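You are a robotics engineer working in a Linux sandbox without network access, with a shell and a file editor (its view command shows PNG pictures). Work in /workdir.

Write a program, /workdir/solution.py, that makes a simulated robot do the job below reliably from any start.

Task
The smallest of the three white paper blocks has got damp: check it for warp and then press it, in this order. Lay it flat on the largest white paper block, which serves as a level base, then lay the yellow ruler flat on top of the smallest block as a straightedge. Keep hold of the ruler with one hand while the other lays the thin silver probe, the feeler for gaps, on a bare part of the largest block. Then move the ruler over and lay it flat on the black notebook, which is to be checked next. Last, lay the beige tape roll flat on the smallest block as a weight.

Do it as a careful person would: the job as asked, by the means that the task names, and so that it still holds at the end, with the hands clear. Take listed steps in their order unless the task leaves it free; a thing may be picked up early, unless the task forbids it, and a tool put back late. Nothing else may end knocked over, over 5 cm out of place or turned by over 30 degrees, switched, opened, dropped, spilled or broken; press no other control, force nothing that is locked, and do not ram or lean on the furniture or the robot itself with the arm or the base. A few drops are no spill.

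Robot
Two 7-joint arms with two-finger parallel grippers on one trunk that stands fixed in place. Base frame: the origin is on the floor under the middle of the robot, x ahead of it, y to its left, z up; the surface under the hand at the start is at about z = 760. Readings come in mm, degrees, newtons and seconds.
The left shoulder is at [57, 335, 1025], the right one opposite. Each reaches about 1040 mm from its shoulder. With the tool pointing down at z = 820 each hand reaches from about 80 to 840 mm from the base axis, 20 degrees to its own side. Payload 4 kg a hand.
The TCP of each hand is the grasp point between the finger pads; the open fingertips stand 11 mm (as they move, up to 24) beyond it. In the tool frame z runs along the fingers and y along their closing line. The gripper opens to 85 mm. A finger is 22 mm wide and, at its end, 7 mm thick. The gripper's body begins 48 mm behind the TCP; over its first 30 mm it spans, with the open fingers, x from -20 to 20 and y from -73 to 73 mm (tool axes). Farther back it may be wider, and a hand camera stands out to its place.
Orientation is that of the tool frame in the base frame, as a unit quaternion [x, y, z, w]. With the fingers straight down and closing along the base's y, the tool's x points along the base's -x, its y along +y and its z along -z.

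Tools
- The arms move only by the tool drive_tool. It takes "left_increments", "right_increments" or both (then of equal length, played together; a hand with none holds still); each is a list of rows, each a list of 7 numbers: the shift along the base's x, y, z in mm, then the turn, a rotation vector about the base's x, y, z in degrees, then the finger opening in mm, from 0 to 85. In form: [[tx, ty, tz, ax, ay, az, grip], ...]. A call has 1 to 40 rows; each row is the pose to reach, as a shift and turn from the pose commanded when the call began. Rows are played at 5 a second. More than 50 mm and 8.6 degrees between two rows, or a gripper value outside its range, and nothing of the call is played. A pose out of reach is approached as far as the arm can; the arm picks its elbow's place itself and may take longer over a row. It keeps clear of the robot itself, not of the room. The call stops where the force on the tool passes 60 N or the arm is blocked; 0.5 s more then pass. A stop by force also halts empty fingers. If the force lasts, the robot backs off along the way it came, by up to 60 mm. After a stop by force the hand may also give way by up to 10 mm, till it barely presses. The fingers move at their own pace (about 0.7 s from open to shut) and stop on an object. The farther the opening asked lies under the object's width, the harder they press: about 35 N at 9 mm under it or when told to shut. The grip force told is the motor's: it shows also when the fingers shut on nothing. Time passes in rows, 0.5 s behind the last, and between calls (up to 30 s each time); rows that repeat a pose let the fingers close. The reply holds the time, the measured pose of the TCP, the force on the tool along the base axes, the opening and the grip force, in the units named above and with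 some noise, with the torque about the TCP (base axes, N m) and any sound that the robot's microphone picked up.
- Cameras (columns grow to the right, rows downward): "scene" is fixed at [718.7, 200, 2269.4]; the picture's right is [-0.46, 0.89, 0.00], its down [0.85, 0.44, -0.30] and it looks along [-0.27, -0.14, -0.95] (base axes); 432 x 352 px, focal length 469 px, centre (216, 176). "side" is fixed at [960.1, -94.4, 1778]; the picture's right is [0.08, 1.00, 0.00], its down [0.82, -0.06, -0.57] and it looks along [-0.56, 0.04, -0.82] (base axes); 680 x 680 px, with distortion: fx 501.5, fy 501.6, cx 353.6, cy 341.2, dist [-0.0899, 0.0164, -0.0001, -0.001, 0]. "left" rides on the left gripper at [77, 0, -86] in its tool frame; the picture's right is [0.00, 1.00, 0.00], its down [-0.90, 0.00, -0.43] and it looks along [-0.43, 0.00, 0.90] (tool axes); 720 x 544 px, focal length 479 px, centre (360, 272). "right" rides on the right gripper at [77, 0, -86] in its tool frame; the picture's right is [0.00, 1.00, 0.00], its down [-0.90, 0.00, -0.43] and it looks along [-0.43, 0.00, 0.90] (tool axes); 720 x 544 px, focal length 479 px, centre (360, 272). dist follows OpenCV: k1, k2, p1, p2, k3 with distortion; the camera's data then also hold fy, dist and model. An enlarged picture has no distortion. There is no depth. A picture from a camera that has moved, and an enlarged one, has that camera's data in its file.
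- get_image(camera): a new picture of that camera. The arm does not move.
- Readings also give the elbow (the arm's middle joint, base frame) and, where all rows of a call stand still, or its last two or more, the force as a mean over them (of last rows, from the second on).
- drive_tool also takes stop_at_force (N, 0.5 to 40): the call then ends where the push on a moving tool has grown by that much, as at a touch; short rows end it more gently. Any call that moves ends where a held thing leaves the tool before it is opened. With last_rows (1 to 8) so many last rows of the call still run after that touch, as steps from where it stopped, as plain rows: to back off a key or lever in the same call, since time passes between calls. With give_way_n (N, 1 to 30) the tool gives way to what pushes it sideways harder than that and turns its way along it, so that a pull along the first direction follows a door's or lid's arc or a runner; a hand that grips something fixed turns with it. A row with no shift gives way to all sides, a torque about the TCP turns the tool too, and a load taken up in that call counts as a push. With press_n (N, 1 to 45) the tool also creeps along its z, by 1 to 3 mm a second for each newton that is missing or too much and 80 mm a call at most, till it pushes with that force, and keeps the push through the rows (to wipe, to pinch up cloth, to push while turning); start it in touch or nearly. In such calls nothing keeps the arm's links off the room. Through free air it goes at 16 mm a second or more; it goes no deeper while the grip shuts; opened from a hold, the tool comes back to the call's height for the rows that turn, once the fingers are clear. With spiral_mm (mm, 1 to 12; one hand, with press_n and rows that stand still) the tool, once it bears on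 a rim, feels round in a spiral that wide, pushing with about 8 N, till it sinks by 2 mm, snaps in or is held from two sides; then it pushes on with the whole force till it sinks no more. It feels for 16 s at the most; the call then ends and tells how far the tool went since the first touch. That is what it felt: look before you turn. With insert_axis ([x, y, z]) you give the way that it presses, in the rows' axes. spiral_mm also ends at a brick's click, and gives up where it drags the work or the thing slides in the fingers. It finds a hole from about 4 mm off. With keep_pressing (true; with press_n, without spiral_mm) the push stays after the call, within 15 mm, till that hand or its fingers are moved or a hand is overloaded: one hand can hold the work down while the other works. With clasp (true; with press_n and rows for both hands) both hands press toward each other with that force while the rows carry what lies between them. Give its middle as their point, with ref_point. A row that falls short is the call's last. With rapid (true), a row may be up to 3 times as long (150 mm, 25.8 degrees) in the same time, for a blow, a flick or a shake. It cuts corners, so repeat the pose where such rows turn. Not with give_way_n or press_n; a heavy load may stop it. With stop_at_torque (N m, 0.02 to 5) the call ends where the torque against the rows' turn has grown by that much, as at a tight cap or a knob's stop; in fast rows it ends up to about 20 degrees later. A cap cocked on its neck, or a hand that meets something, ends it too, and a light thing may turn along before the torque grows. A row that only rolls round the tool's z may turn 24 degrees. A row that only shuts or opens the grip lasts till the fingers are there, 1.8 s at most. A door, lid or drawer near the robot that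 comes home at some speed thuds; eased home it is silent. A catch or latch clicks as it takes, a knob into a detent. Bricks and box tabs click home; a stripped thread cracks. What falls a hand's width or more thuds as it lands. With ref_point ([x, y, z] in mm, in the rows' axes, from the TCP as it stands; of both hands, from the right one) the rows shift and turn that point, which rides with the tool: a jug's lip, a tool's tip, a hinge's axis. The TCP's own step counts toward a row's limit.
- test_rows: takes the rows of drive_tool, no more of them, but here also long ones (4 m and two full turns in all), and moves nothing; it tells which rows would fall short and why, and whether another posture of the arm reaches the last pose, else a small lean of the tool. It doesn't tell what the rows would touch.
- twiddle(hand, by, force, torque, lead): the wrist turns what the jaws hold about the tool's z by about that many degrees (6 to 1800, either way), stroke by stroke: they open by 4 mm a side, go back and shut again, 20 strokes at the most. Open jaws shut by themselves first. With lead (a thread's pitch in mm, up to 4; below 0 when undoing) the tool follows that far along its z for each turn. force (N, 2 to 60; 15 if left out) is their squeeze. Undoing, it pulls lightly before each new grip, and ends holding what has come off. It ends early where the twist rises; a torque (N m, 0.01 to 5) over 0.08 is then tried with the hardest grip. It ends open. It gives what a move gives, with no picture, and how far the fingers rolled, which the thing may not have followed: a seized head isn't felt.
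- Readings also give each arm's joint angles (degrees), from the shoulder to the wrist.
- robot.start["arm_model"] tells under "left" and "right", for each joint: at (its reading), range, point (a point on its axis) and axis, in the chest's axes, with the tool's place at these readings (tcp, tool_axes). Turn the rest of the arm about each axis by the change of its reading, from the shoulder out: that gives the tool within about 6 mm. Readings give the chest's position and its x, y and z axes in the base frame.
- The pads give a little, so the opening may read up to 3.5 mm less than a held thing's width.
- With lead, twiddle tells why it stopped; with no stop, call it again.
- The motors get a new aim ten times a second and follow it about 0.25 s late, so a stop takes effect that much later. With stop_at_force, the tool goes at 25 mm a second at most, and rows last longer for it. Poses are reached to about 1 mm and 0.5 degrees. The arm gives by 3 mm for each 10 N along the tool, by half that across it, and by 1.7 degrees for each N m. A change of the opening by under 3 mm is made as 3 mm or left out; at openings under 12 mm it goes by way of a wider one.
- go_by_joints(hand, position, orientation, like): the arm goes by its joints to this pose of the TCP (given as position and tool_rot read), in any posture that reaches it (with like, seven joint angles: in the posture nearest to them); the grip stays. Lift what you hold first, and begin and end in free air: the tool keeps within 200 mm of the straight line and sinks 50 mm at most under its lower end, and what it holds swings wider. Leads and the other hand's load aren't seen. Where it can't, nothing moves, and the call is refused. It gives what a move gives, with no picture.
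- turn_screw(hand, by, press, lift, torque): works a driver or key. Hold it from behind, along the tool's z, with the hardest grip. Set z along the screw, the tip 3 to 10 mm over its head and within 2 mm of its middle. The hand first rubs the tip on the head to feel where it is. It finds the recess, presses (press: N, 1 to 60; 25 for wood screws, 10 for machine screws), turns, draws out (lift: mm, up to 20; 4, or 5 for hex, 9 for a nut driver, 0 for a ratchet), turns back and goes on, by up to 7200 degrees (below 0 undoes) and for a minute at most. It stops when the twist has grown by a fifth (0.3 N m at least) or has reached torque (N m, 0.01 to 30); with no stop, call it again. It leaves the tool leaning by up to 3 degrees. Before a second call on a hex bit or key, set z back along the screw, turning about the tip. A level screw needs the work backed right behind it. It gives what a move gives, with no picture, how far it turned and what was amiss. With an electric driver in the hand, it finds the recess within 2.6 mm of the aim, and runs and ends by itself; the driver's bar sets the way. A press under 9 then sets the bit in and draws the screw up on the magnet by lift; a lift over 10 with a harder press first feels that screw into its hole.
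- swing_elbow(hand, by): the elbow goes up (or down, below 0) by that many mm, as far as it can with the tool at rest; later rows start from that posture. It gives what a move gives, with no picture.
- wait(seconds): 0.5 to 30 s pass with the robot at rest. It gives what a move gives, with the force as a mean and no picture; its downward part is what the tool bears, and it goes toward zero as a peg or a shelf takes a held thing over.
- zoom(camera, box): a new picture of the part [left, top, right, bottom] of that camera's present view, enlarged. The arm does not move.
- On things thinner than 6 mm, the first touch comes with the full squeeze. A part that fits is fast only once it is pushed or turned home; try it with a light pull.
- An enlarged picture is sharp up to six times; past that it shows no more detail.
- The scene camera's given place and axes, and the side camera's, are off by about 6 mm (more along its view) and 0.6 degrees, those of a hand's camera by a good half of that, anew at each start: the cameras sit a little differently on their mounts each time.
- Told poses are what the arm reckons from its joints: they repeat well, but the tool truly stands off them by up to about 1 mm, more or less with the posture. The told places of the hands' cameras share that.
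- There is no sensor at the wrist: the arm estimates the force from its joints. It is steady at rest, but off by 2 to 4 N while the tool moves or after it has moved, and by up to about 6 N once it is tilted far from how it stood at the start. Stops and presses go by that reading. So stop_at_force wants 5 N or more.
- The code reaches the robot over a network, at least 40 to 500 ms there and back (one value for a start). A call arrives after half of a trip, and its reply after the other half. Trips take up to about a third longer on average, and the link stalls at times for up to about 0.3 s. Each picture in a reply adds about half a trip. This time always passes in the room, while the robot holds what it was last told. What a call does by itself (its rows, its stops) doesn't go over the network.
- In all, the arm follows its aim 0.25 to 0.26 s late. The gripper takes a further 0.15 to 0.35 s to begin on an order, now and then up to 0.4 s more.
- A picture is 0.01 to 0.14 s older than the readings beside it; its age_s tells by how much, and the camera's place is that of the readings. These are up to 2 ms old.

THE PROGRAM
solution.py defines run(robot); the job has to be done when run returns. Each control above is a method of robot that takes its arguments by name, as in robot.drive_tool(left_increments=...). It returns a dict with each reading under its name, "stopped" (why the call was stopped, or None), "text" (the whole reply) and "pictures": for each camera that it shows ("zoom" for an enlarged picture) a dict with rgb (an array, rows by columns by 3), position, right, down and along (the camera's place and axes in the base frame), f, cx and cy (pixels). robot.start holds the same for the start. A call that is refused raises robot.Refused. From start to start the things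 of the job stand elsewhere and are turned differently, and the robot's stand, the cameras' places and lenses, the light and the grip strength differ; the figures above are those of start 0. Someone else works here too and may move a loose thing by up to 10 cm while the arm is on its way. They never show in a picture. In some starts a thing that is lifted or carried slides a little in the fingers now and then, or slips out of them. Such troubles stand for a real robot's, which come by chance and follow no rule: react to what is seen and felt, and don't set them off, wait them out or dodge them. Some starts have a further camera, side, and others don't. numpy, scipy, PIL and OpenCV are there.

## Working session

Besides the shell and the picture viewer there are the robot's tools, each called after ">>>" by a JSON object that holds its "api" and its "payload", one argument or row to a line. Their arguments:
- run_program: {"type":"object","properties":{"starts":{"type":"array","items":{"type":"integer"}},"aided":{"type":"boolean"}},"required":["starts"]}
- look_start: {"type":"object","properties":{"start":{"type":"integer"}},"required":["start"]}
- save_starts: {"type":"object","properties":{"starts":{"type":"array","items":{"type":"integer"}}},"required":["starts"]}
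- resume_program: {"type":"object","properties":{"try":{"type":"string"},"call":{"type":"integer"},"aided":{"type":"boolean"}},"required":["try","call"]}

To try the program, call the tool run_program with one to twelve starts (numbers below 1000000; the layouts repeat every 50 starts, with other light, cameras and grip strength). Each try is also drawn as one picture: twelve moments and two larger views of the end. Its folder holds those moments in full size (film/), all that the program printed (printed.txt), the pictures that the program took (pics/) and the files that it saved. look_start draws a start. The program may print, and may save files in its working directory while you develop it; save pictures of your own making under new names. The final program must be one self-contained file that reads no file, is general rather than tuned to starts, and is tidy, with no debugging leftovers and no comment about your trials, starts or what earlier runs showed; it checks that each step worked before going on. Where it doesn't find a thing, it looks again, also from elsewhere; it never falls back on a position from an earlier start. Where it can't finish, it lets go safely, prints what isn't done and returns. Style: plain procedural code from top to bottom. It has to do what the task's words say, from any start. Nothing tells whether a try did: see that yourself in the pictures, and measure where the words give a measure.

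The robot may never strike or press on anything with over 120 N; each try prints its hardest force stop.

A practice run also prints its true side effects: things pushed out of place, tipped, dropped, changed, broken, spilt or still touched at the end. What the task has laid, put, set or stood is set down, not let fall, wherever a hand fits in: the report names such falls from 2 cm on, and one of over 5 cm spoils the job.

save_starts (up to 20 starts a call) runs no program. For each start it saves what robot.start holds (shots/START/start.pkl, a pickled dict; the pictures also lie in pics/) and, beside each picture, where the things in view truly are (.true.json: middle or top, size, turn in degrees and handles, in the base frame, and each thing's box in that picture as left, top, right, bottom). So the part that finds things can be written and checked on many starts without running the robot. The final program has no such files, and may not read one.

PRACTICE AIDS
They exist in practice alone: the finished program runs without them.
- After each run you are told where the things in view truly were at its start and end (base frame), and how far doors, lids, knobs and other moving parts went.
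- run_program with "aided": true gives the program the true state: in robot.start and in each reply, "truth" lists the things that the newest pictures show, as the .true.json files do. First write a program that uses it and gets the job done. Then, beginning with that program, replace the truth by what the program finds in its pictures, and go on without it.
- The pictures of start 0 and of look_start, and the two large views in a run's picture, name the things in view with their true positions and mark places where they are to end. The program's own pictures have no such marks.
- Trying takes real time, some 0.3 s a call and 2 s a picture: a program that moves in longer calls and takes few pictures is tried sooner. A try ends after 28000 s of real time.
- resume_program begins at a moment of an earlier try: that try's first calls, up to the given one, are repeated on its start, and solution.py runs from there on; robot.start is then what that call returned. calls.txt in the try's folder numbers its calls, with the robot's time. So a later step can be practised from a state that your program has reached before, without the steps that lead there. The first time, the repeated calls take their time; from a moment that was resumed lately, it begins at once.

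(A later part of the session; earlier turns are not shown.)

>>> {"api": "run_program", "payload": {
  "starts": [82,132,87,224,209,210,211,212,213,214],
  "aided": true
}}

```text
start 82: the program ran to its end; ended at 209 s after 100 calls; force stops 0; side effects: none; picture: runs/035_start82/film.png
truly, at the start (base frame, mm): postcard block middle [444.0, -171.0, 765.0], turned 136.0 degrees; large paper block middle [480.0, 100.0, 765.0], turned -90.0 degrees; ruler middle [560.0, 400.0, 761.0], turned -90.0 degrees; stirring probe middle [485.0, -296.0, 764.0], turned 174.0 degrees; notebook middle [422.0, 366.0, 766.0], turned -165.0 degrees; masking tape middle [521.0, -414.0, 772.0], turned 144.0 degrees; burnt sienna tube middle [678.0, -188.0, 768.0], turned -94.0 degrees; cerulean blue tube middle [684.0, -225.0, 768.0], turned -87.0 degrees; fine marker middle [684.0, -297.0, 765.0], turned -96.0 degrees; burnt sienna tube cap middle [715.0, -190.0, 770.0], turned -94.0 degrees; cerulean blue tube cap middle [721.0, -223.0, 770.0], turned -87.0 degrees; quinacridone gold half pan middle [698.0, 260.0, 765.0], turned 12.0 degrees; naphthol red half pan middle [708.0, 230.0, 765.0], turned -92.0 degrees; palette tin middle [680.0, -70.0, 767.0], turned -90.0 degrees; alizarin crimson half pan middle [708.0, 209.0, 765.0], turned -91.0 degrees; ultramarine blue half pan middle [707.0, 182.0, 765.0], turned -84.0 degrees
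truly, at the end (base frame, mm): postcard block middle [477.0, 140.0, 775.0], turned 90.0 degrees; large paper block middle [480.0, 100.0, 765.0], turned -90.0 degrees; ruler middle [414.0, 387.0, 774.0], turned -75.0 degrees; stirring probe middle [476.0, 0.0, 773.0], turned -180.0 degrees; notebook middle [422.0, 366.0, 766.0], turned -165.0 degrees; masking tape middle [478.0, 138.0, 792.0], turned 142.0 degrees; watercolor block middle [695.0, 500.0, 765.0], turned -87.0 degrees; pencil middle [710.0, -370.0, 764.0], turned 6.0 degrees; fine marker middle [684.0, -297.0, 765.0], turned -96.0 degrees; sponge middle [665.0, 655.0, 776.0]; arylide yellow deep half pan middle [717.0, 316.0, 765.0], turned 4.0 degrees; quinacridone gold half pan middle [698.0, 260.0, 765.0], turned 12.0 degrees; quinacridone burnt orange half pan middle [714.0, 275.0, 765.0], turned -56.0 degrees; cerulean blue tube middle [684.0, -225.0, 768.0], turned -87.0 degrees; marker cap middle [734.0, -302.0, 765.0], turned -96.0 degrees; quinacridone red half pan middle [717.0, 249.0, 765.0], turned -98.0 degrees
truly, parts that move: palette tin lid turns from 0 (shut) to 182 (open) degrees: 182 at the start, 182 to 182 on the way, 182 at the end; scale tare button slides from 0 (shut) to 2 (open) mm: -0 at the start, -0 to -0 on the way, -0 at the end
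Done.

start 132: the program ran to its end; ended at 265 s after 121 calls; force stops 0; side effects: none; picture: runs/035_start132/film.png
truly, at the start (base frame, mm): postcard block middle [444.0, -171.0, 765.0], turned 136.0 degrees; large paper block middle [480.0, 100.0, 765.0], turned -90.0 degrees; ruler middle [560.0, 400.0, 761.0], turned -90.0 degrees; stirring probe middle [485.0, -296.0, 764.0], turned 174.0 degrees; notebook middle [422.0, 366.0, 766.0], turned -165.0 degrees; masking tape middle [521.0, -414.0, 772.0], turned 144.0 degrees; burnt sienna tube middle [678.0, -188.0, 768.0], turned -94.0 degrees; cerulean blue tube middle [684.0, -225.0, 768.0], turned -87.0 degrees; burnt sienna tube cap middle [715.0, -190.0, 770.0], turned -94.0 degrees; palette tin middle [680.0, -70.0, 767.0], turned -90.0 degrees; fine marker middle [684.0, -297.0, 765.0], turned -96.0 degrees; cerulean blue tube cap middle [721.0, -223.0, 770.0], turned -87.0 degrees; quinacridone gold half pan middle [698.0, 260.0, 765.0], turned 12.0 degrees; naphthol red half pan middle [708.0, 230.0, 765.0], turned -92.0 degrees; alizarin crimson half pan middle [708.0, 209.0, 765.0], turned -91.0 degrees; ultramarine blue half pan middle [707.0, 182.0, 765.0], turned -84.0 degrees
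truly, at the end (base frame, mm): postcard block middle [476.0, 137.0, 775.0], turned 90.0 degrees; large paper block middle [480.0, 100.0, 765.0], turned -90.0 degrees; ruler middle [422.0, 367.0, 774.0], turned -53.0 degrees; stirring probe middle [476.0, 1.0, 773.0], turned -180.0 degrees; notebook middle [426.0, 369.0, 766.0], turned -163.0 degrees; masking tape middle [477.0, 136.0, 792.0], turned 152.0 degrees; watercolor block middle [695.0, 500.0, 765.0], turned -87.0 degrees; pencil middle [710.0, -370.0, 764.0], turned 6.0 degrees; fine marker middle [684.0, -297.0, 765.0], turned -96.0 degrees; sponge middle [665.0, 655.0, 776.0]; arylide yellow deep half pan middle [717.0, 316.0, 765.0], turned 4.0 degrees; quinacridone gold half pan middle [698.0, 260.0, 765.0], turned 12.0 degrees; quinacridone burnt orange half pan middle [714.0, 275.0, 765.0], turned -56.0 degrees; cerulean blue tube middle [684.0, -225.0, 768.0], turned -87.0 degrees; marker cap middle [734.0, -302.0, 765.0], turned -96.0 degrees; quinacridone red half pan middle [717.0, 249.0, 765.0], turned -98.0 degrees
truly, parts that move: palette tin lid turns from 0 (shut) to 182 (open) degrees: 182 at the start, 182 to 182 on the way, 182 at the end; scale tare button slides from 0 (shut) to 2 (open) mm: -0 at the start, -0 to -0 on the way, -0 at the end
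The ruler is not in the left hand.
The ruler is not in the left hand.
Done.

start 87: the program ran to its end; ended at 270 s after 145 calls; force stops 0; side effects: none; picture: runs/035_start87/film.png
truly, at the start (base frame, mm): postcard block middle [452.0, -150.0, 765.0], turned -51.0 degrees; large paper block middle [480.0, 100.0, 765.0], turned -90.0 degrees; ruler middle [577.0, 425.0, 761.0], turned -89.0 degrees; stirring probe middle [500.0, -292.0, 764.0], turned -161.0 degrees; notebook middle [437.0, 436.0, 766.0], turned 179.0 degrees; masking tape middle [464.0, -403.0, 772.0], turned -83.0 degrees; burnt sienna tube middle [678.0, -188.0, 768.0], turned -94.0 degrees; cerulean blue tube middle [684.0, -225.0, 768.0], turned -87.0 degrees; palette tin middle [680.0, -70.0, 767.0], turned -90.0 degrees; burnt sienna tube cap middle [715.0, -190.0, 770.0], turned -94.0 degrees; fine marker middle [684.0, -297.0, 765.0], turned -96.0 degrees; cerulean blue tube cap middle [721.0, -223.0, 770.0], turned -87.0 degrees; palette tin lid middle [753.0, -70.0, 766.0], turned to 182.0 degrees (shut 0.0, open 182.0); marker cap middle [734.0, -302.0, 765.0], turned -96.0 degrees; quinacridone gold half pan middle [698.0, 260.0, 765.0], turned 12.0 degrees; quinacridone gold tube middle [684.0, 106.0, 766.0], turned 3.0 degrees
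truly, at the end (base frame, mm): postcard block middle [476.0, 136.0, 775.0], turned -90.0 degrees; large paper block middle [480.0, 100.0, 765.0], turned -90.0 degrees; ruler middle [434.0, 438.0, 774.0], turned -91.0 degrees; stirring probe middle [477.0, 1.0, 773.0], turned -179.0 degrees; notebook middle [437.0, 436.0, 766.0], turned 179.0 degrees; masking tape middle [475.0, 134.0, 792.0], turned -85.0 degrees; watercolor block middle [695.0, 500.0, 765.0], turned -87.0 degrees; pencil middle [710.0, -370.0, 764.0], turned 6.0 degrees; fine marker middle [684.0, -297.0, 765.0], turned -96.0 degrees; sponge middle [665.0, 655.0, 776.0]; arylide yellow deep half pan middle [717.0, 316.0, 765.0], turned 4.0 degrees; quinacridone gold half pan middle [698.0, 260.0, 765.0], turned 12.0 degrees; quinacridone burnt orange half pan middle [714.0, 275.0, 765.0], turned -56.0 degrees; cerulean blue tube middle [684.0, -225.0, 768.0], turned -87.0 degrees; marker cap middle [734.0, -302.0, 765.0], turned -96.0 degrees; quinacridone red half pan middle [717.0, 249.0, 765.0], turned -98.0 degrees
truly, parts that move: palette tin lid turns from 0 (shut) to 182 (open) degrees: 182 at the start, 182 to 182 on the way, 182 at the end; scale tare button slides from 0 (shut) to 2 (open) mm: -0 at the start, -0 to -0 on the way, -0 at the end
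The ruler is not in the left hand.
The ruler is not in the left hand.
Done.

start 224: the program ran to its end; ended at 234 s after 124 calls; force stops 0; side effects: none; picture: runs/035_start224/film.png
truly, at the start (base frame, mm): postcard block middle [472.0, -131.0, 765.0], turned -51.0 degrees; large paper block middle [461.0, 84.0, 765.0], turned 172.0 degrees; ruler middle [560.0, 350.0, 761.0], turned -90.0 degrees; stirring probe middle [539.0, -449.0, 764.0], turned -117.0 degrees; notebook middle [453.0, 399.0, 766.0], turned -176.0 degrees; masking tape middle [411.0, -399.0, 772.0], turned -58.0 degrees; fine marker middle [684.0, -347.0, 765.0], turned -96.0 degrees; cerulean blue tube middle [684.0, -275.0, 768.0], turned -87.0 degrees; burnt sienna tube middle [678.0, -238.0, 768.0], turned -94.0 degrees; cerulean blue tube cap middle [721.0, -273.0, 770.0], turned -87.0 degrees; burnt sienna tube cap middle [715.0, -240.0, 770.0], turned -94.0 degrees; marker cap middle [734.0, -351.0, 765.0], turned -96.0 degrees; pencil middle [710.0, -420.0, 764.0], turned 6.0 degrees; palette tin middle [680.0, -120.0, 767.0], turned -90.0 degrees; blank half pan middle [820.0, -248.0, 766.0], turned -60.0 degrees; palette tin lid middle [753.0, -120.0, 766.0], turned to 182.0 degrees (shut 0.0, open 182.0)
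truly, at the end (base frame, mm): postcard block middle [506.0, 76.0, 775.0], turned -98.0 degrees; large paper block middle [461.0, 84.0, 765.0], turned 172.0 degrees; ruler middle [450.0, 399.0, 774.0], turned -85.0 degrees; stirring probe middle [363.0, 100.0, 773.0], turned -98.0 degrees; notebook middle [453.0, 399.0, 766.0], turned -176.0 degrees; masking tape middle [505.0, 77.0, 792.0], turned -58.0 degrees; watercolor block middle [695.0, 450.0, 765.0], turned -87.0 degrees; sponge middle [665.0, 605.0, 776.0]; fine marker middle [684.0, -347.0, 765.0], turned -96.0 degrees; pencil middle [710.0, -420.0, 764.0], turned 6.0 degrees; cerulean blue tube middle [684.0, -275.0, 768.0], turned -87.0 degrees; marker cap middle [734.0, -351.0, 765.0], turned -96.0 degrees; burnt sienna tube middle [678.0, -238.0, 768.0], turned -94.0 degrees; cerulean blue tube cap middle [721.0, -273.0, 770.0], turned -87.0 degrees; arylide yellow deep half pan middle [717.0, 267.0, 765.0], turned 4.0 degrees; burnt sienna tube cap middle [715.0, -240.0, 770.0], turned -94.0 degrees
truly, parts that move: palette tin lid turns from 0 (shut) to 182 (open) degrees: 182 at the start, 182 to 182 on the way, 182 at the end
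The fingers met something beside the ruler.
Done.

start 209: the program ran to its end; ended at 194 s after 107 calls; force stops 0; side effects: none; picture: runs/035_start209/film.png
truly, at the start (base frame, mm): postcard block middle [426.0, -179.0, 765.0], turned 99.0 degrees; large paper block middle [461.0, 29.0, 765.0], turned -3.0 degrees; ruler middle [495.0, 280.0, 761.0], turned 174.0 degrees; stirring probe middle [510.0, -358.0, 764.0], turned 4.0 degrees; notebook middle [419.0, 459.0, 766.0], turned -9.0 degrees; masking tape middle [516.0, -516.0, 772.0], turned -34.0 degrees; fine marker middle [684.0, -347.0, 765.0], turned -96.0 degrees; cerulean blue tube middle [684.0, -275.0, 768.0], turned -87.0 degrees; burnt sienna tube middle [678.0, -238.0, 768.0], turned -94.0 degrees; cerulean blue tube cap middle [721.0, -273.0, 770.0], turned -87.0 degrees; pencil middle [710.0, -420.0, 764.0], turned 6.0 degrees; burnt sienna tube cap middle [715.0, -240.0, 770.0], turned -94.0 degrees; marker cap middle [734.0, -352.0, 765.0], turned -96.0 degrees; palette tin middle [680.0, -120.0, 767.0], turned -90.0 degrees; quinacridone gold tube middle [684.0, 56.0, 766.0], turned 3.0 degrees; blank half pan middle [820.0, -248.0, 766.0], turned -60.0 degrees
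truly, at the end (base frame, mm): postcard block middle [507.0, 27.0, 775.0], turned 88.0 degrees; large paper block middle [461.0, 29.0, 765.0], turned -3.0 degrees; ruler middle [421.0, 455.0, 774.0], turned -99.0 degrees; stirring probe middle [363.0, 32.0, 773.0], turned -93.0 degrees; notebook middle [419.0, 459.0, 766.0], turned -9.0 degrees; masking tape middle [507.0, 27.0, 792.0], turned -29.0 degrees; watercolor block middle [695.0, 450.0, 765.0], turned -87.0 degrees; sponge middle [665.0, 605.0, 776.0]; fine marker middle [684.0, -347.0, 765.0], turned -96.0 degrees; pencil middle [710.0, -420.0, 764.0], turned 6.0 degrees; cerulean blue tube middle [684.0, -275.0, 768.0], turned -87.0 degrees; marker cap middle [734.0, -352.0, 765.0], turned -96.0 degrees; burnt sienna tube middle [678.0, -238.0, 768.0], turned -94.0 degrees; cerulean blue tube cap middle [721.0, -273.0, 770.0], turned -87.0 degrees; arylide yellow deep half pan middle [717.0, 266.0, 765.0], turned 4.0 degrees; burnt sienna tube cap middle [715.0, -240.0, 770.0], turned -94.0 degrees
truly, parts that move: palette tin lid turns from 0 (shut) to 182 (open) degrees: 182 at the start, 182 to 182 on the way, 182 at the end; scale tare button slides from 0 (shut) to 2 (open) mm: -0 at the start, -0 to -0 on the way, -0 at the end
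The ruler is not in the left hand.
Done.

start 210: the program ran to its end; ended at 235 s after 133 calls; force stops 0; side effects: none; picture: runs/035_start210/film.png
truly, at the start (base frame, mm): postcard block middle [425.0, -283.0, 765.0], turned 64.0 degrees; large paper block middle [480.0, 100.0, 765.0], turned -90.0 degrees; ruler middle [560.0, 400.0, 761.0], turned -90.0 degrees; stirring probe middle [604.0, 31.0, 764.0], turned -105.0 degrees; notebook middle [435.0, 436.0, 766.0], turned -1.0 degrees; masking tape middle [411.0, -469.0, 772.0], turned 18.0 degrees; quinacridone gold half pan middle [698.0, 260.0, 765.0], turned 12.0 degrees; arylide yellow deep half pan middle [717.0, 317.0, 765.0], turned 4.0 degrees; quinacridone burnt orange half pan middle [714.0, 275.0, 765.0], turned -55.0 degrees; quinacridone red half pan middle [716.0, 250.0, 765.0], turned -98.0 degrees; naphthol red half pan middle [708.0, 230.0, 765.0], turned -92.0 degrees; alizarin crimson half pan middle [708.0, 209.0, 765.0], turned -91.0 degrees; ultramarine blue half pan middle [707.0, 182.0, 765.0], turned -84.0 degrees; watercolor block middle [695.0, 500.0, 765.0], turned -87.0 degrees; quinacridone burnt orange tube middle [767.0, 272.0, 768.0], turned -97.0 degrees; french ultramarine half pan middle [703.0, 158.0, 765.0], turned -84.0 degrees
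truly, at the end (base frame, mm): postcard block middle [478.0, 143.0, 775.0], turned 86.0 degrees; large paper block middle [480.0, 100.0, 765.0], turned -90.0 degrees; ruler middle [437.0, 437.0, 774.0], turned -93.0 degrees; stirring probe middle [478.0, 2.0, 773.0], turned 0.0 degrees; notebook middle [435.0, 436.0, 766.0], turned -2.0 degrees; masking tape middle [477.0, 143.0, 792.0], turned 19.0 degrees; watercolor block middle [695.0, 500.0, 765.0], turned -87.0 degrees; pencil middle [710.0, -370.0, 764.0], turned 6.0 degrees; fine marker middle [684.0, -297.0, 765.0], turned -96.0 degrees; sponge middle [665.0, 655.0, 776.0]; arylide yellow deep half pan middle [717.0, 317.0, 765.0], turned 4.0 degrees; quinacridone gold half pan middle [698.0, 260.0, 765.0], turned 12.0 degrees; quinacridone burnt orange half pan middle [714.0, 275.0, 765.0], turned -55.0 degrees; cerulean blue tube middle [684.0, -225.0, 768.0], turned -87.0 degrees; marker cap middle [734.0, -301.0, 765.0], turned -96.0 degrees; quinacridone red half pan middle [716.0, 250.0, 765.0], turned -98.0 degrees
truly, parts that move: scale tare button slides from 0 (shut) to 2 (open) mm: -0 at the start, -0 to -0 on the way, -0 at the end; palette tin lid turns from 0 (shut) to 182 (open) degrees: 182 at the start, 182 to 182 on the way, 182 at the end
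The notebook is not under the ruler as it should be.
Done.

start 211: the program ran to its end; ended at 317 s after 171 calls; force stops 0; side effects: none; picture: runs/035_start211/film.png
truly, at the start (base frame, mm): postcard block middle [440.0, -208.0, 765.0], turned 175.0 degrees; large paper block middle [474.0, 88.0, 765.0], turned -4.0 degrees; ruler middle [560.0, 350.0, 761.0], turned -90.0 degrees; stirring probe middle [584.0, -160.0, 764.0], turned -57.0 degrees; notebook middle [458.0, 360.0, 766.0], turned -2.0 degrees; masking tape middle [527.0, -448.0, 772.0], turned 30.0 degrees; cerulean blue tube middle [684.0, -275.0, 768.0], turned -87.0 degrees; fine marker middle [684.0, -347.0, 765.0], turned -96.0 degrees; burnt sienna tube middle [678.0, -238.0, 768.0], turned -94.0 degrees; cerulean blue tube cap middle [721.0, -273.0, 770.0], turned -87.0 degrees; burnt sienna tube cap middle [715.0, -240.0, 770.0], turned -94.0 degrees; quinacridone gold half pan middle [698.0, 210.0, 765.0], turned 12.0 degrees; naphthol red half pan middle [708.0, 180.0, 765.0], turned -92.0 degrees; alizarin crimson half pan middle [708.0, 159.0, 765.0], turned -91.0 degrees; marker cap middle [734.0, -351.0, 765.0], turned -96.0 degrees; ultramarine blue half pan middle [707.0, 132.0, 765.0], turned -84.0 degrees
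truly, at the end (base frame, mm): postcard block middle [543.0, 21.0, 775.0], turned 176.0 degrees; large paper block middle [504.0, 23.0, 765.0], turned -4.0 degrees; ruler middle [462.0, 360.0, 774.0], turned -92.0 degrees; stirring probe middle [405.0, 32.0, 773.0], turned -94.0 degrees; notebook middle [458.0, 360.0, 766.0], turned -2.0 degrees; masking tape middle [542.0, 21.0, 792.0], turned 35.0 degrees; watercolor block middle [695.0, 450.0, 765.0], turned -87.0 degrees; sponge middle [665.0, 605.0, 776.0]; fine marker middle [684.0, -347.0, 765.0], turned -96.0 degrees; pencil middle [710.0, -420.0, 764.0], turned 6.0 degrees; cerulean blue tube middle [684.0, -275.0, 768.0], turned -87.0 degrees; marker cap middle [734.0, -351.0, 765.0], turned -96.0 degrees; burnt sienna tube middle [678.0, -238.0, 768.0], turned -94.0 degrees; cerulean blue tube cap middle [721.0, -273.0, 770.0], turned -87.0 degrees; arylide yellow deep half pan middle [717.0, 267.0, 765.0], turned 4.0 degrees; burnt sienna tube cap middle [715.0, -240.0, 770.0], turned -94.0 degrees
truly, parts that move: palette tin lid turns from 0 (shut) to 182 (open) degrees: 182 at the start, 182 to 182 on the way, 182 at the end; scale tare button slides from 0 (shut) to 2 (open) mm: -0 at the start, -0 to -0 on the way, -0 at the end
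The probe is not in the right hand.
The tape is not in the right hand.
Done.

start 212: the program ran to its end; ended at 174 s after 99 calls; force stops 0; side effects: none; picture: runs/035_start212/film.png
truly, at the start (base frame, mm): postcard block middle [450.0, -165.0, 765.0], turned 40.0 degrees; large paper block middle [509.0, 68.0, 765.0], turned 5.0 degrees; ruler middle [561.0, 392.0, 761.0], turned 94.0 degrees; stirring probe middle [560.0, -200.0, 764.0], turned -90.0 degrees; notebook middle [438.0, 529.0, 766.0], turned -8.0 degrees; masking tape middle [540.0, -504.0, 772.0], turned 34.0 degrees; burnt sienna tube middle [678.0, -238.0, 768.0], turned -94.0 degrees; cerulean blue tube middle [684.0, -275.0, 768.0], turned -87.0 degrees; burnt sienna tube cap middle [715.0, -240.0, 770.0], turned -94.0 degrees; palette tin middle [680.0, -120.0, 767.0], turned -90.0 degrees; fine marker middle [684.0, -347.0, 765.0], turned -96.0 degrees; quinacridone gold half pan middle [698.0, 210.0, 765.0], turned 12.0 degrees; cerulean blue tube cap middle [721.0, -273.0, 770.0], turned -87.0 degrees; naphthol red half pan middle [708.0, 180.0, 765.0], turned -92.0 degrees; alizarin crimson half pan middle [708.0, 159.0, 765.0], turned -91.0 degrees; quinacridone burnt orange half pan middle [714.0, 225.0, 765.0], turned -56.0 degrees
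truly, at the end (base frame, mm): postcard block middle [547.0, 70.0, 775.0], turned 5.0 degrees; large paper block middle [509.0, 68.0, 765.0], turned 5.0 degrees; ruler middle [442.0, 528.0, 774.0], turned 83.0 degrees; stirring probe middle [410.0, 59.0, 773.0], turned -84.0 degrees; notebook middle [438.0, 529.0, 766.0], turned -8.0 degrees; masking tape middle [547.0, 68.0, 792.0], turned 33.0 degrees; watercolor block middle [695.0, 450.0, 765.0], turned -87.0 degrees; sponge middle [665.0, 605.0, 776.0]; fine marker middle [684.0, -347.0, 765.0], turned -96.0 degrees; pencil middle [710.0, -420.0, 764.0], turned 6.0 degrees; cerulean blue tube middle [684.0, -275.0, 768.0], turned -87.0 degrees; marker cap middle [734.0, -352.0, 765.0], turned -96.0 degrees; burnt sienna tube middle [678.0, -238.0, 768.0], turned -94.0 degrees; cerulean blue tube cap middle [721.0, -273.0, 770.0], turned -87.0 degrees; arylide yellow deep half pan middle [717.0, 266.0, 765.0], turned 4.0 degrees; burnt sienna tube cap middle [715.0, -240.0, 770.0], turned -94.0 degrees
truly, parts that move: palette tin lid turns from 0 (shut) to 182 (open) degrees: 182 at the start, 182 to 182 on the way, 182 at the end; scale tare button slides from 0 (shut) to 2 (open) mm: -0 at the start, -0 to -0 on the way, -0 at the end
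Done.

start 213: the program ran to its end; ended at 192 s after 96 calls; force stops 0; side effects: none; picture: runs/035_start213/film.png
truly, at the start (base frame, mm): postcard block middle [374.0, -228.0, 765.0], turned 161.0 degrees; large paper block middle [388.0, 2.0, 765.0], turned -95.0 degrees; ruler middle [528.0, 344.0, 761.0], turned 86.0 degrees; stirring probe middle [535.0, -238.0, 764.0], turned -95.0 degrees; notebook middle [399.0, 424.0, 766.0], turned 174.0 degrees; masking tape middle [391.0, -449.0, 772.0], turned 144.0 degrees; burnt sienna tube middle [628.0, -238.0, 768.0], turned -94.0 degrees; palette tin middle [630.0, -120.0, 767.0], turned -90.0 degrees; cerulean blue tube middle [634.0, -275.0, 768.0], turned -87.0 degrees; burnt sienna tube cap middle [665.0, -240.0, 770.0], turned -94.0 degrees; cerulean blue tube cap middle [671.0, -273.0, 770.0], turned -87.0 degrees; fine marker middle [634.0, -347.0, 765.0], turned -96.0 degrees; quinacridone gold half pan middle [648.0, 210.0, 765.0], turned 12.0 degrees; palette tin lid middle [703.0, -120.0, 766.0], turned to 182.0 degrees (shut 0.0, open 182.0); naphthol red half pan middle [658.0, 180.0, 765.0], turned -92.0 degrees; quinacridone burnt orange half pan middle [664.0, 225.0, 765.0], turned -55.0 degrees
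truly, at the end (base frame, mm): postcard block middle [396.0, 51.0, 775.0], turned 175.0 degrees; large paper block middle [388.0, 2.0, 765.0], turned -95.0 degrees; ruler middle [399.0, 424.0, 774.0], turned 84.0 degrees; stirring probe middle [378.0, -97.0, 773.0], turned -5.0 degrees; notebook middle [399.0, 424.0, 766.0], turned 174.0 degrees; masking tape middle [395.0, 52.0, 792.0], turned 144.0 degrees; watercolor block middle [645.0, 450.0, 765.0], turned -87.0 degrees; sponge middle [615.0, 605.0, 776.0]; fine marker middle [634.0, -347.0, 765.0], turned -96.0 degrees; pencil middle [660.0, -420.0, 764.0], turned 6.0 degrees; cerulean blue tube middle [634.0, -275.0, 768.0], turned -87.0 degrees; marker cap middle [684.0, -351.0, 765.0], turned -96.0 degrees; burnt sienna tube middle [628.0, -238.0, 768.0], turned -94.0 degrees; cerulean blue tube cap middle [671.0, -273.0, 770.0], turned -87.0 degrees; arylide yellow deep half pan middle [667.0, 267.0, 765.0], turned 4.0 degrees; round brush middle [743.0, 451.0, 764.0], turned 91.0 degrees
truly, parts that move: palette tin lid turns from 0 (shut) to 182 (open) degrees: 182 at the start, 182 to 182 on the way, 182 at the end
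Done.

start 214: the program ran to its end; ended at 254 s after 127 calls; force stops 0; side effects: none; picture: runs/035_start214/film.png
truly, at the start (base frame, mm): postcard block middle [435.0, -246.0, 765.0], turned 180.0 degrees; large paper block middle [527.0, 34.0, 765.0], turned -93.0 degrees; ruler middle [566.0, 393.0, 761.0], turned 97.0 degrees; stirring probe middle [606.0, -191.0, 764.0], turned 98.0 degrees; notebook middle [429.0, 430.0, 766.0], turned -172.0 degrees; masking tape middle [526.0, -394.0, 772.0], turned 135.0 degrees; quinacridone gold half pan middle [698.0, 210.0, 765.0], turned 12.0 degrees; quinacridone burnt orange half pan middle [714.0, 225.0, 765.0], turned -55.0 degrees; arylide yellow deep half pan middle [717.0, 267.0, 765.0], turned 4.0 degrees; naphthol red half pan middle [708.0, 180.0, 765.0], turned -92.0 degrees; quinacridone red half pan middle [716.0, 200.0, 765.0], turned -98.0 degrees; alizarin crimson half pan middle [708.0, 159.0, 765.0], turned -91.0 degrees; ultramarine blue half pan middle [707.0, 132.0, 765.0], turned -84.0 degrees; french ultramarine half pan middle [703.0, 108.0, 765.0], turned -84.0 degrees; quinacridone gold tube middle [684.0, 56.0, 766.0], turned 3.0 degrees; sap green half pan middle [705.0, 88.0, 765.0], turned -92.0 degrees
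truly, at the end (base frame, mm): postcard block middle [528.0, 80.0, 775.0], turned 176.0 degrees; large paper block middle [527.0, 34.0, 765.0], turned -93.0 degrees; ruler middle [426.0, 432.0, 774.0], turned 98.0 degrees; stirring probe middle [518.0, -66.0, 773.0], turned 176.0 degrees; notebook middle [429.0, 430.0, 766.0], turned -172.0 degrees; masking tape middle [526.0, 79.0, 792.0], turned 135.0 degrees; watercolor block middle [695.0, 450.0, 765.0], turned -87.0 degrees; sponge middle [665.0, 605.0, 776.0]; fine marker middle [684.0, -347.0, 765.0], turned -96.0 degrees; pencil middle [710.0, -420.0, 764.0], turned 6.0 degrees; cerulean blue tube middle [684.0, -275.0, 768.0], turned -87.0 degrees; marker cap middle [734.0, -351.0, 765.0], turned -96.0 degrees; burnt sienna tube middle [678.0, -238.0, 768.0], turned -94.0 degrees; cerulean blue tube cap middle [721.0, -273.0, 770.0], turned -87.0 degrees; arylide yellow deep half pan middle [717.0, 267.0, 765.0], turned 4.0 degrees; burnt sienna tube cap middle [715.0, -240.0, 770.0], turned -94.0 degrees
truly, parts that move: palette tin lid turns from 0 (shut) to 182 (open) degrees: 182 at the start, 182 to 182 on the way, 182 at the end
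The ruler is not in the left hand.
The ruler is not in the left hand.
Done.
```

```bash
cd /workdir && for s in 82 132 87 224 212; do echo "== $s"; grep -n -m1 -A26 "grip small block" runs/035_start$s/log.txt | cut -c1-230; done
```

```text
== 82
22:   grip small block mid [0. 0.] turn 0.0 open None free 45.8
23-try_clasp
24-    13 t40.5 try_clasp |l [378.3, -107.3, 850.5] y47 F[0.5, -0.5, -1.1] g0.0 j46 |r [512.2, -234.7, 850.1] y-134 F[-0.9, -1.8, 0.7] g0.0 j26 
25-    view 8 left still_there small block
26-    view 9 right still_there small block
27-   confirm small block True [443.7, -171.2, 136.3, 760.0] ERR [-0.3, -0.2, 0.3, 0.0] cpu 0.1 seen 1.00 agree 0.99 worst 0.99 pin 1 at [444.0, -171.0, 136.0, 760.0]
28-    16 t43.9 try_clasp |l [376.5, -109.0, 813.0] y46 F[-0.8, 0.2, 1.3] g0.0 j42 |r [510.0, -234.7, 812.6] y-134 F[-0.4, -2.3, 0.7] g0.0 j25 
29-    17 t46.6 try_clasp |l [377.0, -106.5, 786.1] y46 F[-1.0, 0.3, 1.0] g0.0 j39 |r [510.7, -235.1, 786.6] y-134 F[-0.1, -2.1, 0.8] g0.0 j26 
30-    view 10 left still_there small block
31-    view 11 right still_there small block
32-   confirm small block True [443.2, -171.0, 136.3, 760.0] ERR [-0.8, 0.0, 0.3, 0.0] cpu 0.1 seen 0.43 agree 1.00 worst 1.00 pin 1 at [443.0, -171.0, 136.0, 760.0]
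33-    20 t51.6 clasp_move |l [383.6, -113.7, 786.5] y46 F[-16.1, 16.0, 8.8] g0.0 j42 |r [505.5, -230.4, 788.7] y-134 F[13.6, -16.1, 0.1] g0.0 j23 
34-        >> postcard block [445.0, -172.0, 766.0] 136.0 tilt 1
35-    21 t54.5 clasp_move |l [384.3, -113.0, 810.8] y46 F[-13.9, 13.3, -4.3] g0.0 j46 |r [504.6, -230.4, 820.9] y-134 F[15.7, -17.0, 0.7] g0.0 j24 
36-        >> postcard block [445.0, -172.0, 794.0] 135.0 tilt 4
37-  -> try_clasp True
38-    22 t62.2 clasp_move |l [468.7, 219.4, 816.7] y1 F[2.6, 22.1, 1.0] g0.0 j129 |r [472.4, 49.4, 813.8] y-180 F[-1.3, -23.5, -1.1] g0.0 j-38 
39-        >> postcard block [471.0, 134.0, 793.0] 91.0 tilt 2
40-    23 t63.6 clasp_move |l [477.6, 224.2, 817.3] y0 F[0.9, 21.0, 0.9] g0.0 j131 |r [479.4, 53.8, 813.7] y-181 F[-2.7, -23.6, -0.3] g0.0 j-39 
41-        >> postcard block [479.0, 139.0, 793.0] 90.0 tilt 2
42-    view 12 left still_there large block
43-    view 13 right still_there large block
44-   confirm large block True [478.9, 100.0, 90.2, 760.0] ERR [-1.1, -0.0, 0.2, 0.0] cpu 0.1 seen 0.09 agree 1.00 worst 1.00 pin 0 at [479.0, 100.0, 90.0, 760.0]
45-    26 t67.1 clasp_move |l [477.8, 224.3, 802.0] y0 F[1.8, 19.0, 2.4] g0.0 j130 |r [478.8, 53.7, 798.2] y-181 F[-0.5, -23.8, -0.4] g0.0 j-39 
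46-        >> postcard block [479.0, 139.0, 778.0] 90.0 tilt 2
47-    27 t69.1 unclasp |l [476.0, 233.1, 810.6] y-1 F[-0.6, -1.7, -0.6] g0.0 j133 |r [477.3, 45.7, 810.9] y-181 F[-0.7, -3.0, -0.4] g0.0 j-37 
48-        >> postcard block [477.0, 140.0, 775.0] 90.0 tilt 0
== 132
22:   grip small block mid [0. 0.] turn 0.0 open None free 46.0
23-try_clasp
24-    13 t43.0 try_clasp |l [378.1, -106.8, 849.7] y46 F[0.1, -0.6, -1.2] g0.0 j44 |r [511.6, -234.1, 850.4] y-134 F[-1.0, -0.1, 2.3] g0.0 j29 
25-    view 8 left still_there small block
26-    view 9 right still_there small block
27-   confirm small block True [443.7, -170.8, 136.2, 760.0] ERR [-0.3, 0.2, 0.2, 0.0] cpu 0.1 seen 0.99 agree 1.00 worst 0.99 pin 1 at [444.0, -171.0, 136.0, 760.0]
28-    16 t46.1 try_clasp |l [376.3, -107.5, 814.0] y46 F[0.5, -1.5, 0.4] g0.0 j39 |r [510.4, -234.8, 812.4] y-134 F[0.1, 0.6, 2.9] g0.0 j29 
29-    17 t49.2 try_clasp |l [377.5, -106.7, 785.5] y46 F[0.6, 0.8, -0.1] g0.0 j36 |r [510.3, -234.7, 787.1] y-134 F[0.1, 0.4, 3.3] g0.0 j28 
30-    view 10 left still_there small block
31-    view 11 right still_there small block
32-   confirm small block True [443.6, -171.0, 136.4, 760.0] ERR [-0.4, -0.0, 0.4, 0.0] cpu 0.1 seen 0.40 agree 1.00 worst 1.00 pin 1 at [444.0, -171.0, 136.0, 760.0]
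33-    20 t54.7 clasp_move |l [384.0, -112.6, 786.3] y46 F[-15.1, 15.9, 9.3] g0.0 j39 |r [505.6, -230.9, 789.2] y-135 F[15.2, -15.8, 1.0] g0.0 j26 
34-        >> postcard block [445.0, -172.0, 766.0] 136.0 tilt 1
35-    21 t57.8 clasp_move |l [384.9, -112.8, 809.8] y46 F[-17.1, 15.1, -3.9] g0.0 j43 |r [505.2, -230.1, 821.4] y-135 F[14.9, -14.8, 1.3] g0.0 j27 
36-        >> postcard block [445.0, -172.0, 794.0] 136.0 tilt 4
37-  -> try_clasp True
38-    22 t65.5 clasp_move |l [469.6, 218.2, 816.1] y1 F[-0.5, 22.0, 0.0] g0.0 j127 |r [472.0, 50.4, 813.6] y-181 F[1.0, -22.2, 0.2] g0.0 j-36 
39-        >> postcard block [470.0, 134.0, 792.0] 91.0 tilt 2
40-    23 t67.1 clasp_move |l [476.5, 221.0, 816.2] y1 F[-2.5, 22.3, 0.5] g0.0 j128 |r [479.5, 53.1, 813.2] y-181 F[-0.8, -22.1, -0.7] g0.0 j-36 
41-        >> postcard block [478.0, 137.0, 792.0] 92.0 tilt 2
42-    view 12 left still_there large block
43-    view 13 right still_there large block
44-   confirm large block True [479.1, 99.5, 90.1, 760.0] ERR [-0.9, -0.5, 0.1, 0.0] cpu 0.1 seen 0.08 agree 1.00 worst 1.00 pin 0 at [479.0, 99.0, 90.0, 760.0]
45-    26 t71.0 clasp_move |l [477.2, 220.6, 802.1] y1 F[0.1, 22.9, 1.2] g0.0 j127 |r [479.2, 52.9, 799.5] y-181 F[0.2, -23.4, 0.3] g0.0 j-36 
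46-        >> postcard block [478.0, 137.0, 778.0] 91.0 tilt 2
47-    27 t74.0 unclasp |l [475.2, 228.5, 810.6] y-0 F[-0.2, -0.5, 0.7] g0.0 j131 |r [477.1, 46.0, 812.2] y-181 F[0.1, 2.7, -0.7] g0.0 j-34 
48-        >> postcard block [476.0, 137.0, 775.0] 90.0 tilt 0
== 87
22:   grip small block mid [0. 0.] turn 0.0 open None free 34.0
23-try_clasp
24-    13 t37.7 try_clasp |l [392.7, -78.9, 849.8] y39 F[1.4, 1.5, 0.7] g0.0 j59 |r [510.3, -222.6, 849.3] y-141 F[0.2, 0.1, -2.3] g0.0 j25 
25-    view 8 left still_there small block
26-    view 9 right still_there small block
27-   confirm small block True [452.0, -151.2, 129.1, 760.0] ERR [0.0, -1.2, 0.1, 0.0] cpu 0.1 seen 0.98 agree 0.98 worst 0.95 pin 1 at [452.0, -151.0, 129.0, 760.0]
28-    16 t39.9 try_clasp |l [394.5, -79.0, 812.8] y39 F[1.2, 0.9, -0.4] g0.0 j56 |r [509.7, -222.3, 812.9] y-141 F[-0.3, 1.9, -0.9] g0.0 j24 
29-    17 t42.4 try_clasp |l [394.4, -80.2, 786.3] y39 F[2.6, 0.4, 0.1] g0.0 j52 |r [510.6, -222.8, 786.6] y-141 F[-0.4, 0.1, 0.1] g0.0 j24 
30-    view 10 left still_there small block
31-    view 11 right still_there small block
32-   confirm small block True [451.1, -150.6, 129.4, 760.0] ERR [-0.9, -0.6, 0.4, 0.0] cpu 0.1 seen 0.41 agree 1.00 worst 1.00 pin 1 at [451.0, -151.0, 129.0, 760.0]
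33-    20 t47.0 clasp_move |l [399.6, -86.8, 786.4] y39 F[-12.5, 16.6, 5.3] g0.0 j54 |r [507.6, -218.8, 788.7] y-141 F[13.4, -15.2, -1.1] g0.0 j22 
34-        >> postcard block [454.0, -152.0, 765.0] -51.0 tilt 0
35-    21 t49.7 clasp_move |l [401.1, -86.5, 810.9] y39 F[-12.8, 18.1, -2.0] g0.0 j57 |r [506.1, -217.4, 821.6] y-142 F[15.4, -15.9, 0.9] g0.0 j22 
36-        >> postcard block [454.0, -152.0, 794.0] -52.0 tilt 3
37-  -> try_clasp True
38-    22 t56.8 clasp_move |l [471.0, 217.4, 817.0] y1 F[1.3, 23.0, -0.6] g0.0 j131 |r [476.2, 48.8, 814.6] y-180 F[0.4, -20.5, -1.6] g0.0 j-35 
39-        >> postcard block [474.0, 133.0, 793.0] -89.0 tilt 2
40-    23 t58.1 clasp_move |l [475.4, 219.4, 817.1] y0 F[1.2, 22.8, 0.0] g0.0 j132 |r [479.4, 51.0, 814.6] y-181 F[0.4, -21.5, -1.8] g0.0 j-36 
41-        >> postcard block [478.0, 135.0, 793.0] -89.0 tilt 2
42-    view 12 left still_there large block
43-    view 13 right still_there large block
44-   confirm large block True [479.1, 100.0, 90.2, 760.0] ERR [-0.9, -0.0, 0.2, 0.0] cpu 0.1 seen 0.10 agree 1.00 worst 1.00 pin 0 at [479.0, 100.0, 90.0, 760.0]
45-    26 t61.3 clasp_move |l [476.2, 219.7, 801.2] y1 F[0.2, 23.0, 0.1] g0.0 j131 |r [478.9, 51.1, 799.1] y-181 F[1.2, -21.0, -2.1] g0.0 j-35 
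46-        >> postcard block [478.0, 135.0, 778.0] -90.0 tilt 2
47-    27 t63.2 unclasp |l [474.9, 229.4, 810.0] y-0 F[0.6, 0.6, 0.2] g0.0 j134 |r [476.9, 42.3, 810.1] y-180 F[1.2, 0.6, -1.0] g0.0 j-33 
48-        >> postcard block [476.0, 136.0, 775.0] -90.0 tilt 0
== 224
22:   grip small block mid [0. 0.] turn 0.0 open None free 45.0
23-try_clasp
24-    13 t37.6 try_clasp |l [413.5, -59.3, 849.6] y39 F[-0.3, 0.7, 0.3] g0.0 j64 |r [530.0, -204.1, 849.8] y-141 F[-0.8, 0.8, -0.5] g0.0 j18 
25-    view 8 left still_there small block
26-    view 9 right still_there small block
27-   confirm small block True [471.4, -131.2, 128.5, 760.0] ERR [-0.6, -0.2, -0.5, 0.0] cpu 0.1 seen 1.00 agree 1.00 worst 1.00 pin 1 at [471.0, -131.0, 128.0, 760.0]
28-    16 t39.7 try_clasp |l [413.7, -59.1, 813.3] y39 F[0.2, 0.5, 0.6] g0.0 j61 |r [528.1, -203.0, 812.7] y-142 F[-0.1, -0.4, 1.9] g0.0 j17 
29-    17 t43.0 try_clasp |l [413.9, -60.2, 786.4] y38 F[-0.9, -0.4, 0.5] g0.0 j59 |r [528.6, -203.2, 787.2] y-142 F[1.6, 1.8, 2.0] g0.0 j17 
30-    view 10 left still_there small block
31-    view 11 right still_there small block
32-   confirm small block True [471.3, -130.8, 128.6, 760.0] ERR [-0.7, 0.2, -0.4, 0.0] cpu 0.1 seen 0.43 agree 1.00 worst 1.00 pin 1 at [471.0, -131.0, 129.0, 760.0]
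33-    20 t47.3 clasp_move |l [420.4, -66.5, 787.1] y38 F[-14.8, 17.9, 11.1] g0.0 j61 |r [525.0, -199.0, 788.2] y-142 F[13.3, -16.3, -0.5] g0.0 j15 
34-    21 t50.0 clasp_move |l [420.0, -65.5, 810.8] y38 F[-14.3, 20.0, -1.6] g0.0 j64 |r [524.6, -199.0, 820.7] y-142 F[14.3, -18.2, 1.3] g0.0 j15 
35-        >> postcard block [473.0, -132.0, 793.0] -52.0 tilt 3
36-  -> try_clasp True
37-    22 t55.4 clasp_move |l [508.4, 157.2, 817.4] y-8 F[2.2, 21.4, 0.5] g0.0 j137 |r [489.4, -10.6, 814.1] y-188 F[-3.1, -21.9, 0.3] g0.0 j-40 
38-        >> postcard block [499.0, 74.0, 793.0] -97.0 tilt 2
39-    23 t56.7 clasp_move |l [518.3, 158.9, 817.0] y-8 F[2.4, 21.1, 0.7] g0.0 j139 |r [496.8, -8.3, 814.9] y-189 F[-3.0, -21.3, -0.1] g0.0 j-41 
40-        >> postcard block [507.0, 76.0, 793.0] -97.0 tilt 2
41-    view 12 left still_there large block
42-    view 13 right still_there large block
43-   confirm large block True [462.8, 83.6, 171.9, 760.0] ERR [1.8, -0.4, -0.1, 0.0] cpu 0.1 seen 0.22 agree 1.00 worst 1.00 pin 1 at [463.0, 84.0, 172.0, 760.0]
44-    26 t59.6 clasp_move |l [518.9, 158.9, 800.5] y-8 F[2.5, 22.9, 0.6] g0.0 j138 |r [496.7, -8.2, 798.9] y-189 F[-3.6, -20.5, 2.0] g0.0 j-41 
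45-        >> postcard block [508.0, 76.0, 777.0] -98.0 tilt 1
46-    27 t61.5 unclasp |l [517.9, 166.4, 808.9] y-9 F[0.2, 0.5, 0.6] g0.0 j142 |r [493.9, -16.7, 809.0] y-189 F[1.1, 0.6, -1.3] g0.0 j-38 
47-        >> postcard block [506.0, 76.0, 775.0] -98.0 tilt 0
48-    28 t62.9 unclasp |l [517.1, 167.2, 848.5] y-9 F[0.1, 1.4, 1.7] g0.0 j143 |r [493.5, -16.6, 848.2] y-189 F[1.8, -0.3, 0.9] g0.0 j-38 
== 212
22:   grip small block mid [-0.  0.] turn 90.0 open None free 47.0
23-try_clasp
24-    13 t34.9 try_clasp |l [406.3, -110.3, 850.2] y41 F[1.0, 0.7, 0.8] g0.0 j57 |r [496.5, -218.2, 849.9] y-140 F[-2.2, -0.5, 0.3] g0.0 j18 
25-    view 8 left still_there small block
26-    view 9 right still_there small block
27-   confirm small block True [450.4, -164.6, 40.5, 760.0] ERR [0.4, 0.4, 0.5, 0.0] cpu 0.1 seen 1.00 agree 1.00 worst 1.00 pin 1 at [450.0, -165.0, 40.0, 760.0]
28-    16 t37.2 try_clasp |l [404.8, -113.5, 813.5] y40 F[0.5, 0.4, -0.5] g0.0 j54 |r [495.8, -217.4, 813.6] y-139 F[-0.9, -0.1, 0.1] g0.0 j18 
29-    17 t39.7 try_clasp |l [405.1, -111.1, 785.8] y40 F[-0.1, -0.4, 0.8] g0.0 j52 |r [495.2, -217.0, 785.8] y-139 F[-1.7, 0.1, 0.7] g0.0 j18 
30-    view 10 left still_there small block
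31-    view 11 right still_there small block
32-   confirm small block True [450.1, -164.6, 40.3, 760.0] ERR [0.1, 0.4, 0.3, 0.0] cpu 0.1 seen 0.33 agree 1.00 worst 1.00 pin 1 at [450.0, -165.0, 40.0, 760.0]
33-    20 t43.6 clasp_move |l [411.0, -118.4, 786.4] y40 F[-14.3, 16.8, 9.5] g0.0 j55 |r [492.3, -213.0, 787.5] y-141 F[13.3, -16.7, 0.1] g0.0 j16 
34-        >> postcard block [451.0, -166.0, 766.0] 41.0 tilt 1
35-    21 t46.2 clasp_move |l [411.6, -118.3, 809.8] y40 F[-14.5, 16.8, -3.5] g0.0 j57 |r [491.2, -211.2, 820.9] y-141 F[14.0, -17.2, 2.0] g0.0 j16 
36-        >> postcard block [451.0, -165.0, 794.0] 40.0 tilt 6
37-  -> try_clasp True
38-    22 t52.4 clasp_move |l [539.2, 127.5, 815.3] y6 F[-2.5, 20.3, -0.5] g0.0 j123 |r [550.9, 4.0, 814.4] y-175 F[0.8, -21.6, -0.6] g0.0 j-27 
39-        >> postcard block [545.0, 65.0, 793.0] 5.0 tilt 1
40-    23 t53.5 clasp_move |l [544.0, 131.4, 815.2] y6 F[-1.8, 21.4, 0.0] g0.0 j124 |r [556.0, 7.9, 814.2] y-175 F[0.8, -23.0, 0.6] g0.0 j-28 
41-        >> postcard block [550.0, 69.0, 793.0] 5.0 tilt 1
42-    view 12 left still_there large block
43-    view 13 right still_there large block
44-   confirm large block True [508.7, 68.3, 5.5, 760.0] ERR [-0.3, 0.3, 0.5, 0.0] cpu 0.1 seen 0.21 agree 1.00 worst 1.00 pin 0 at [509.0, 68.0, 5.0, 760.0]
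45-    26 t56.0 clasp_move |l [544.0, 131.5, 798.5] y6 F[-1.4, 22.3, 0.2] g0.0 j124 |r [556.7, 8.0, 797.5] y-175 F[0.4, -21.6, 0.7] g0.0 j-27 
46-        >> postcard block [550.0, 69.0, 776.0] 5.0 tilt 1
47-    27 t57.8 unclasp |l [541.1, 139.0, 809.0] y5 F[0.7, -1.4, 0.7] g0.0 j126 |r [553.4, 3.0, 808.5] y-174 F[-2.0, -1.9, 1.6] g0.0 j-25 
48-        >> postcard block [547.0, 70.0, 775.0] 5.0 tilt 0
```

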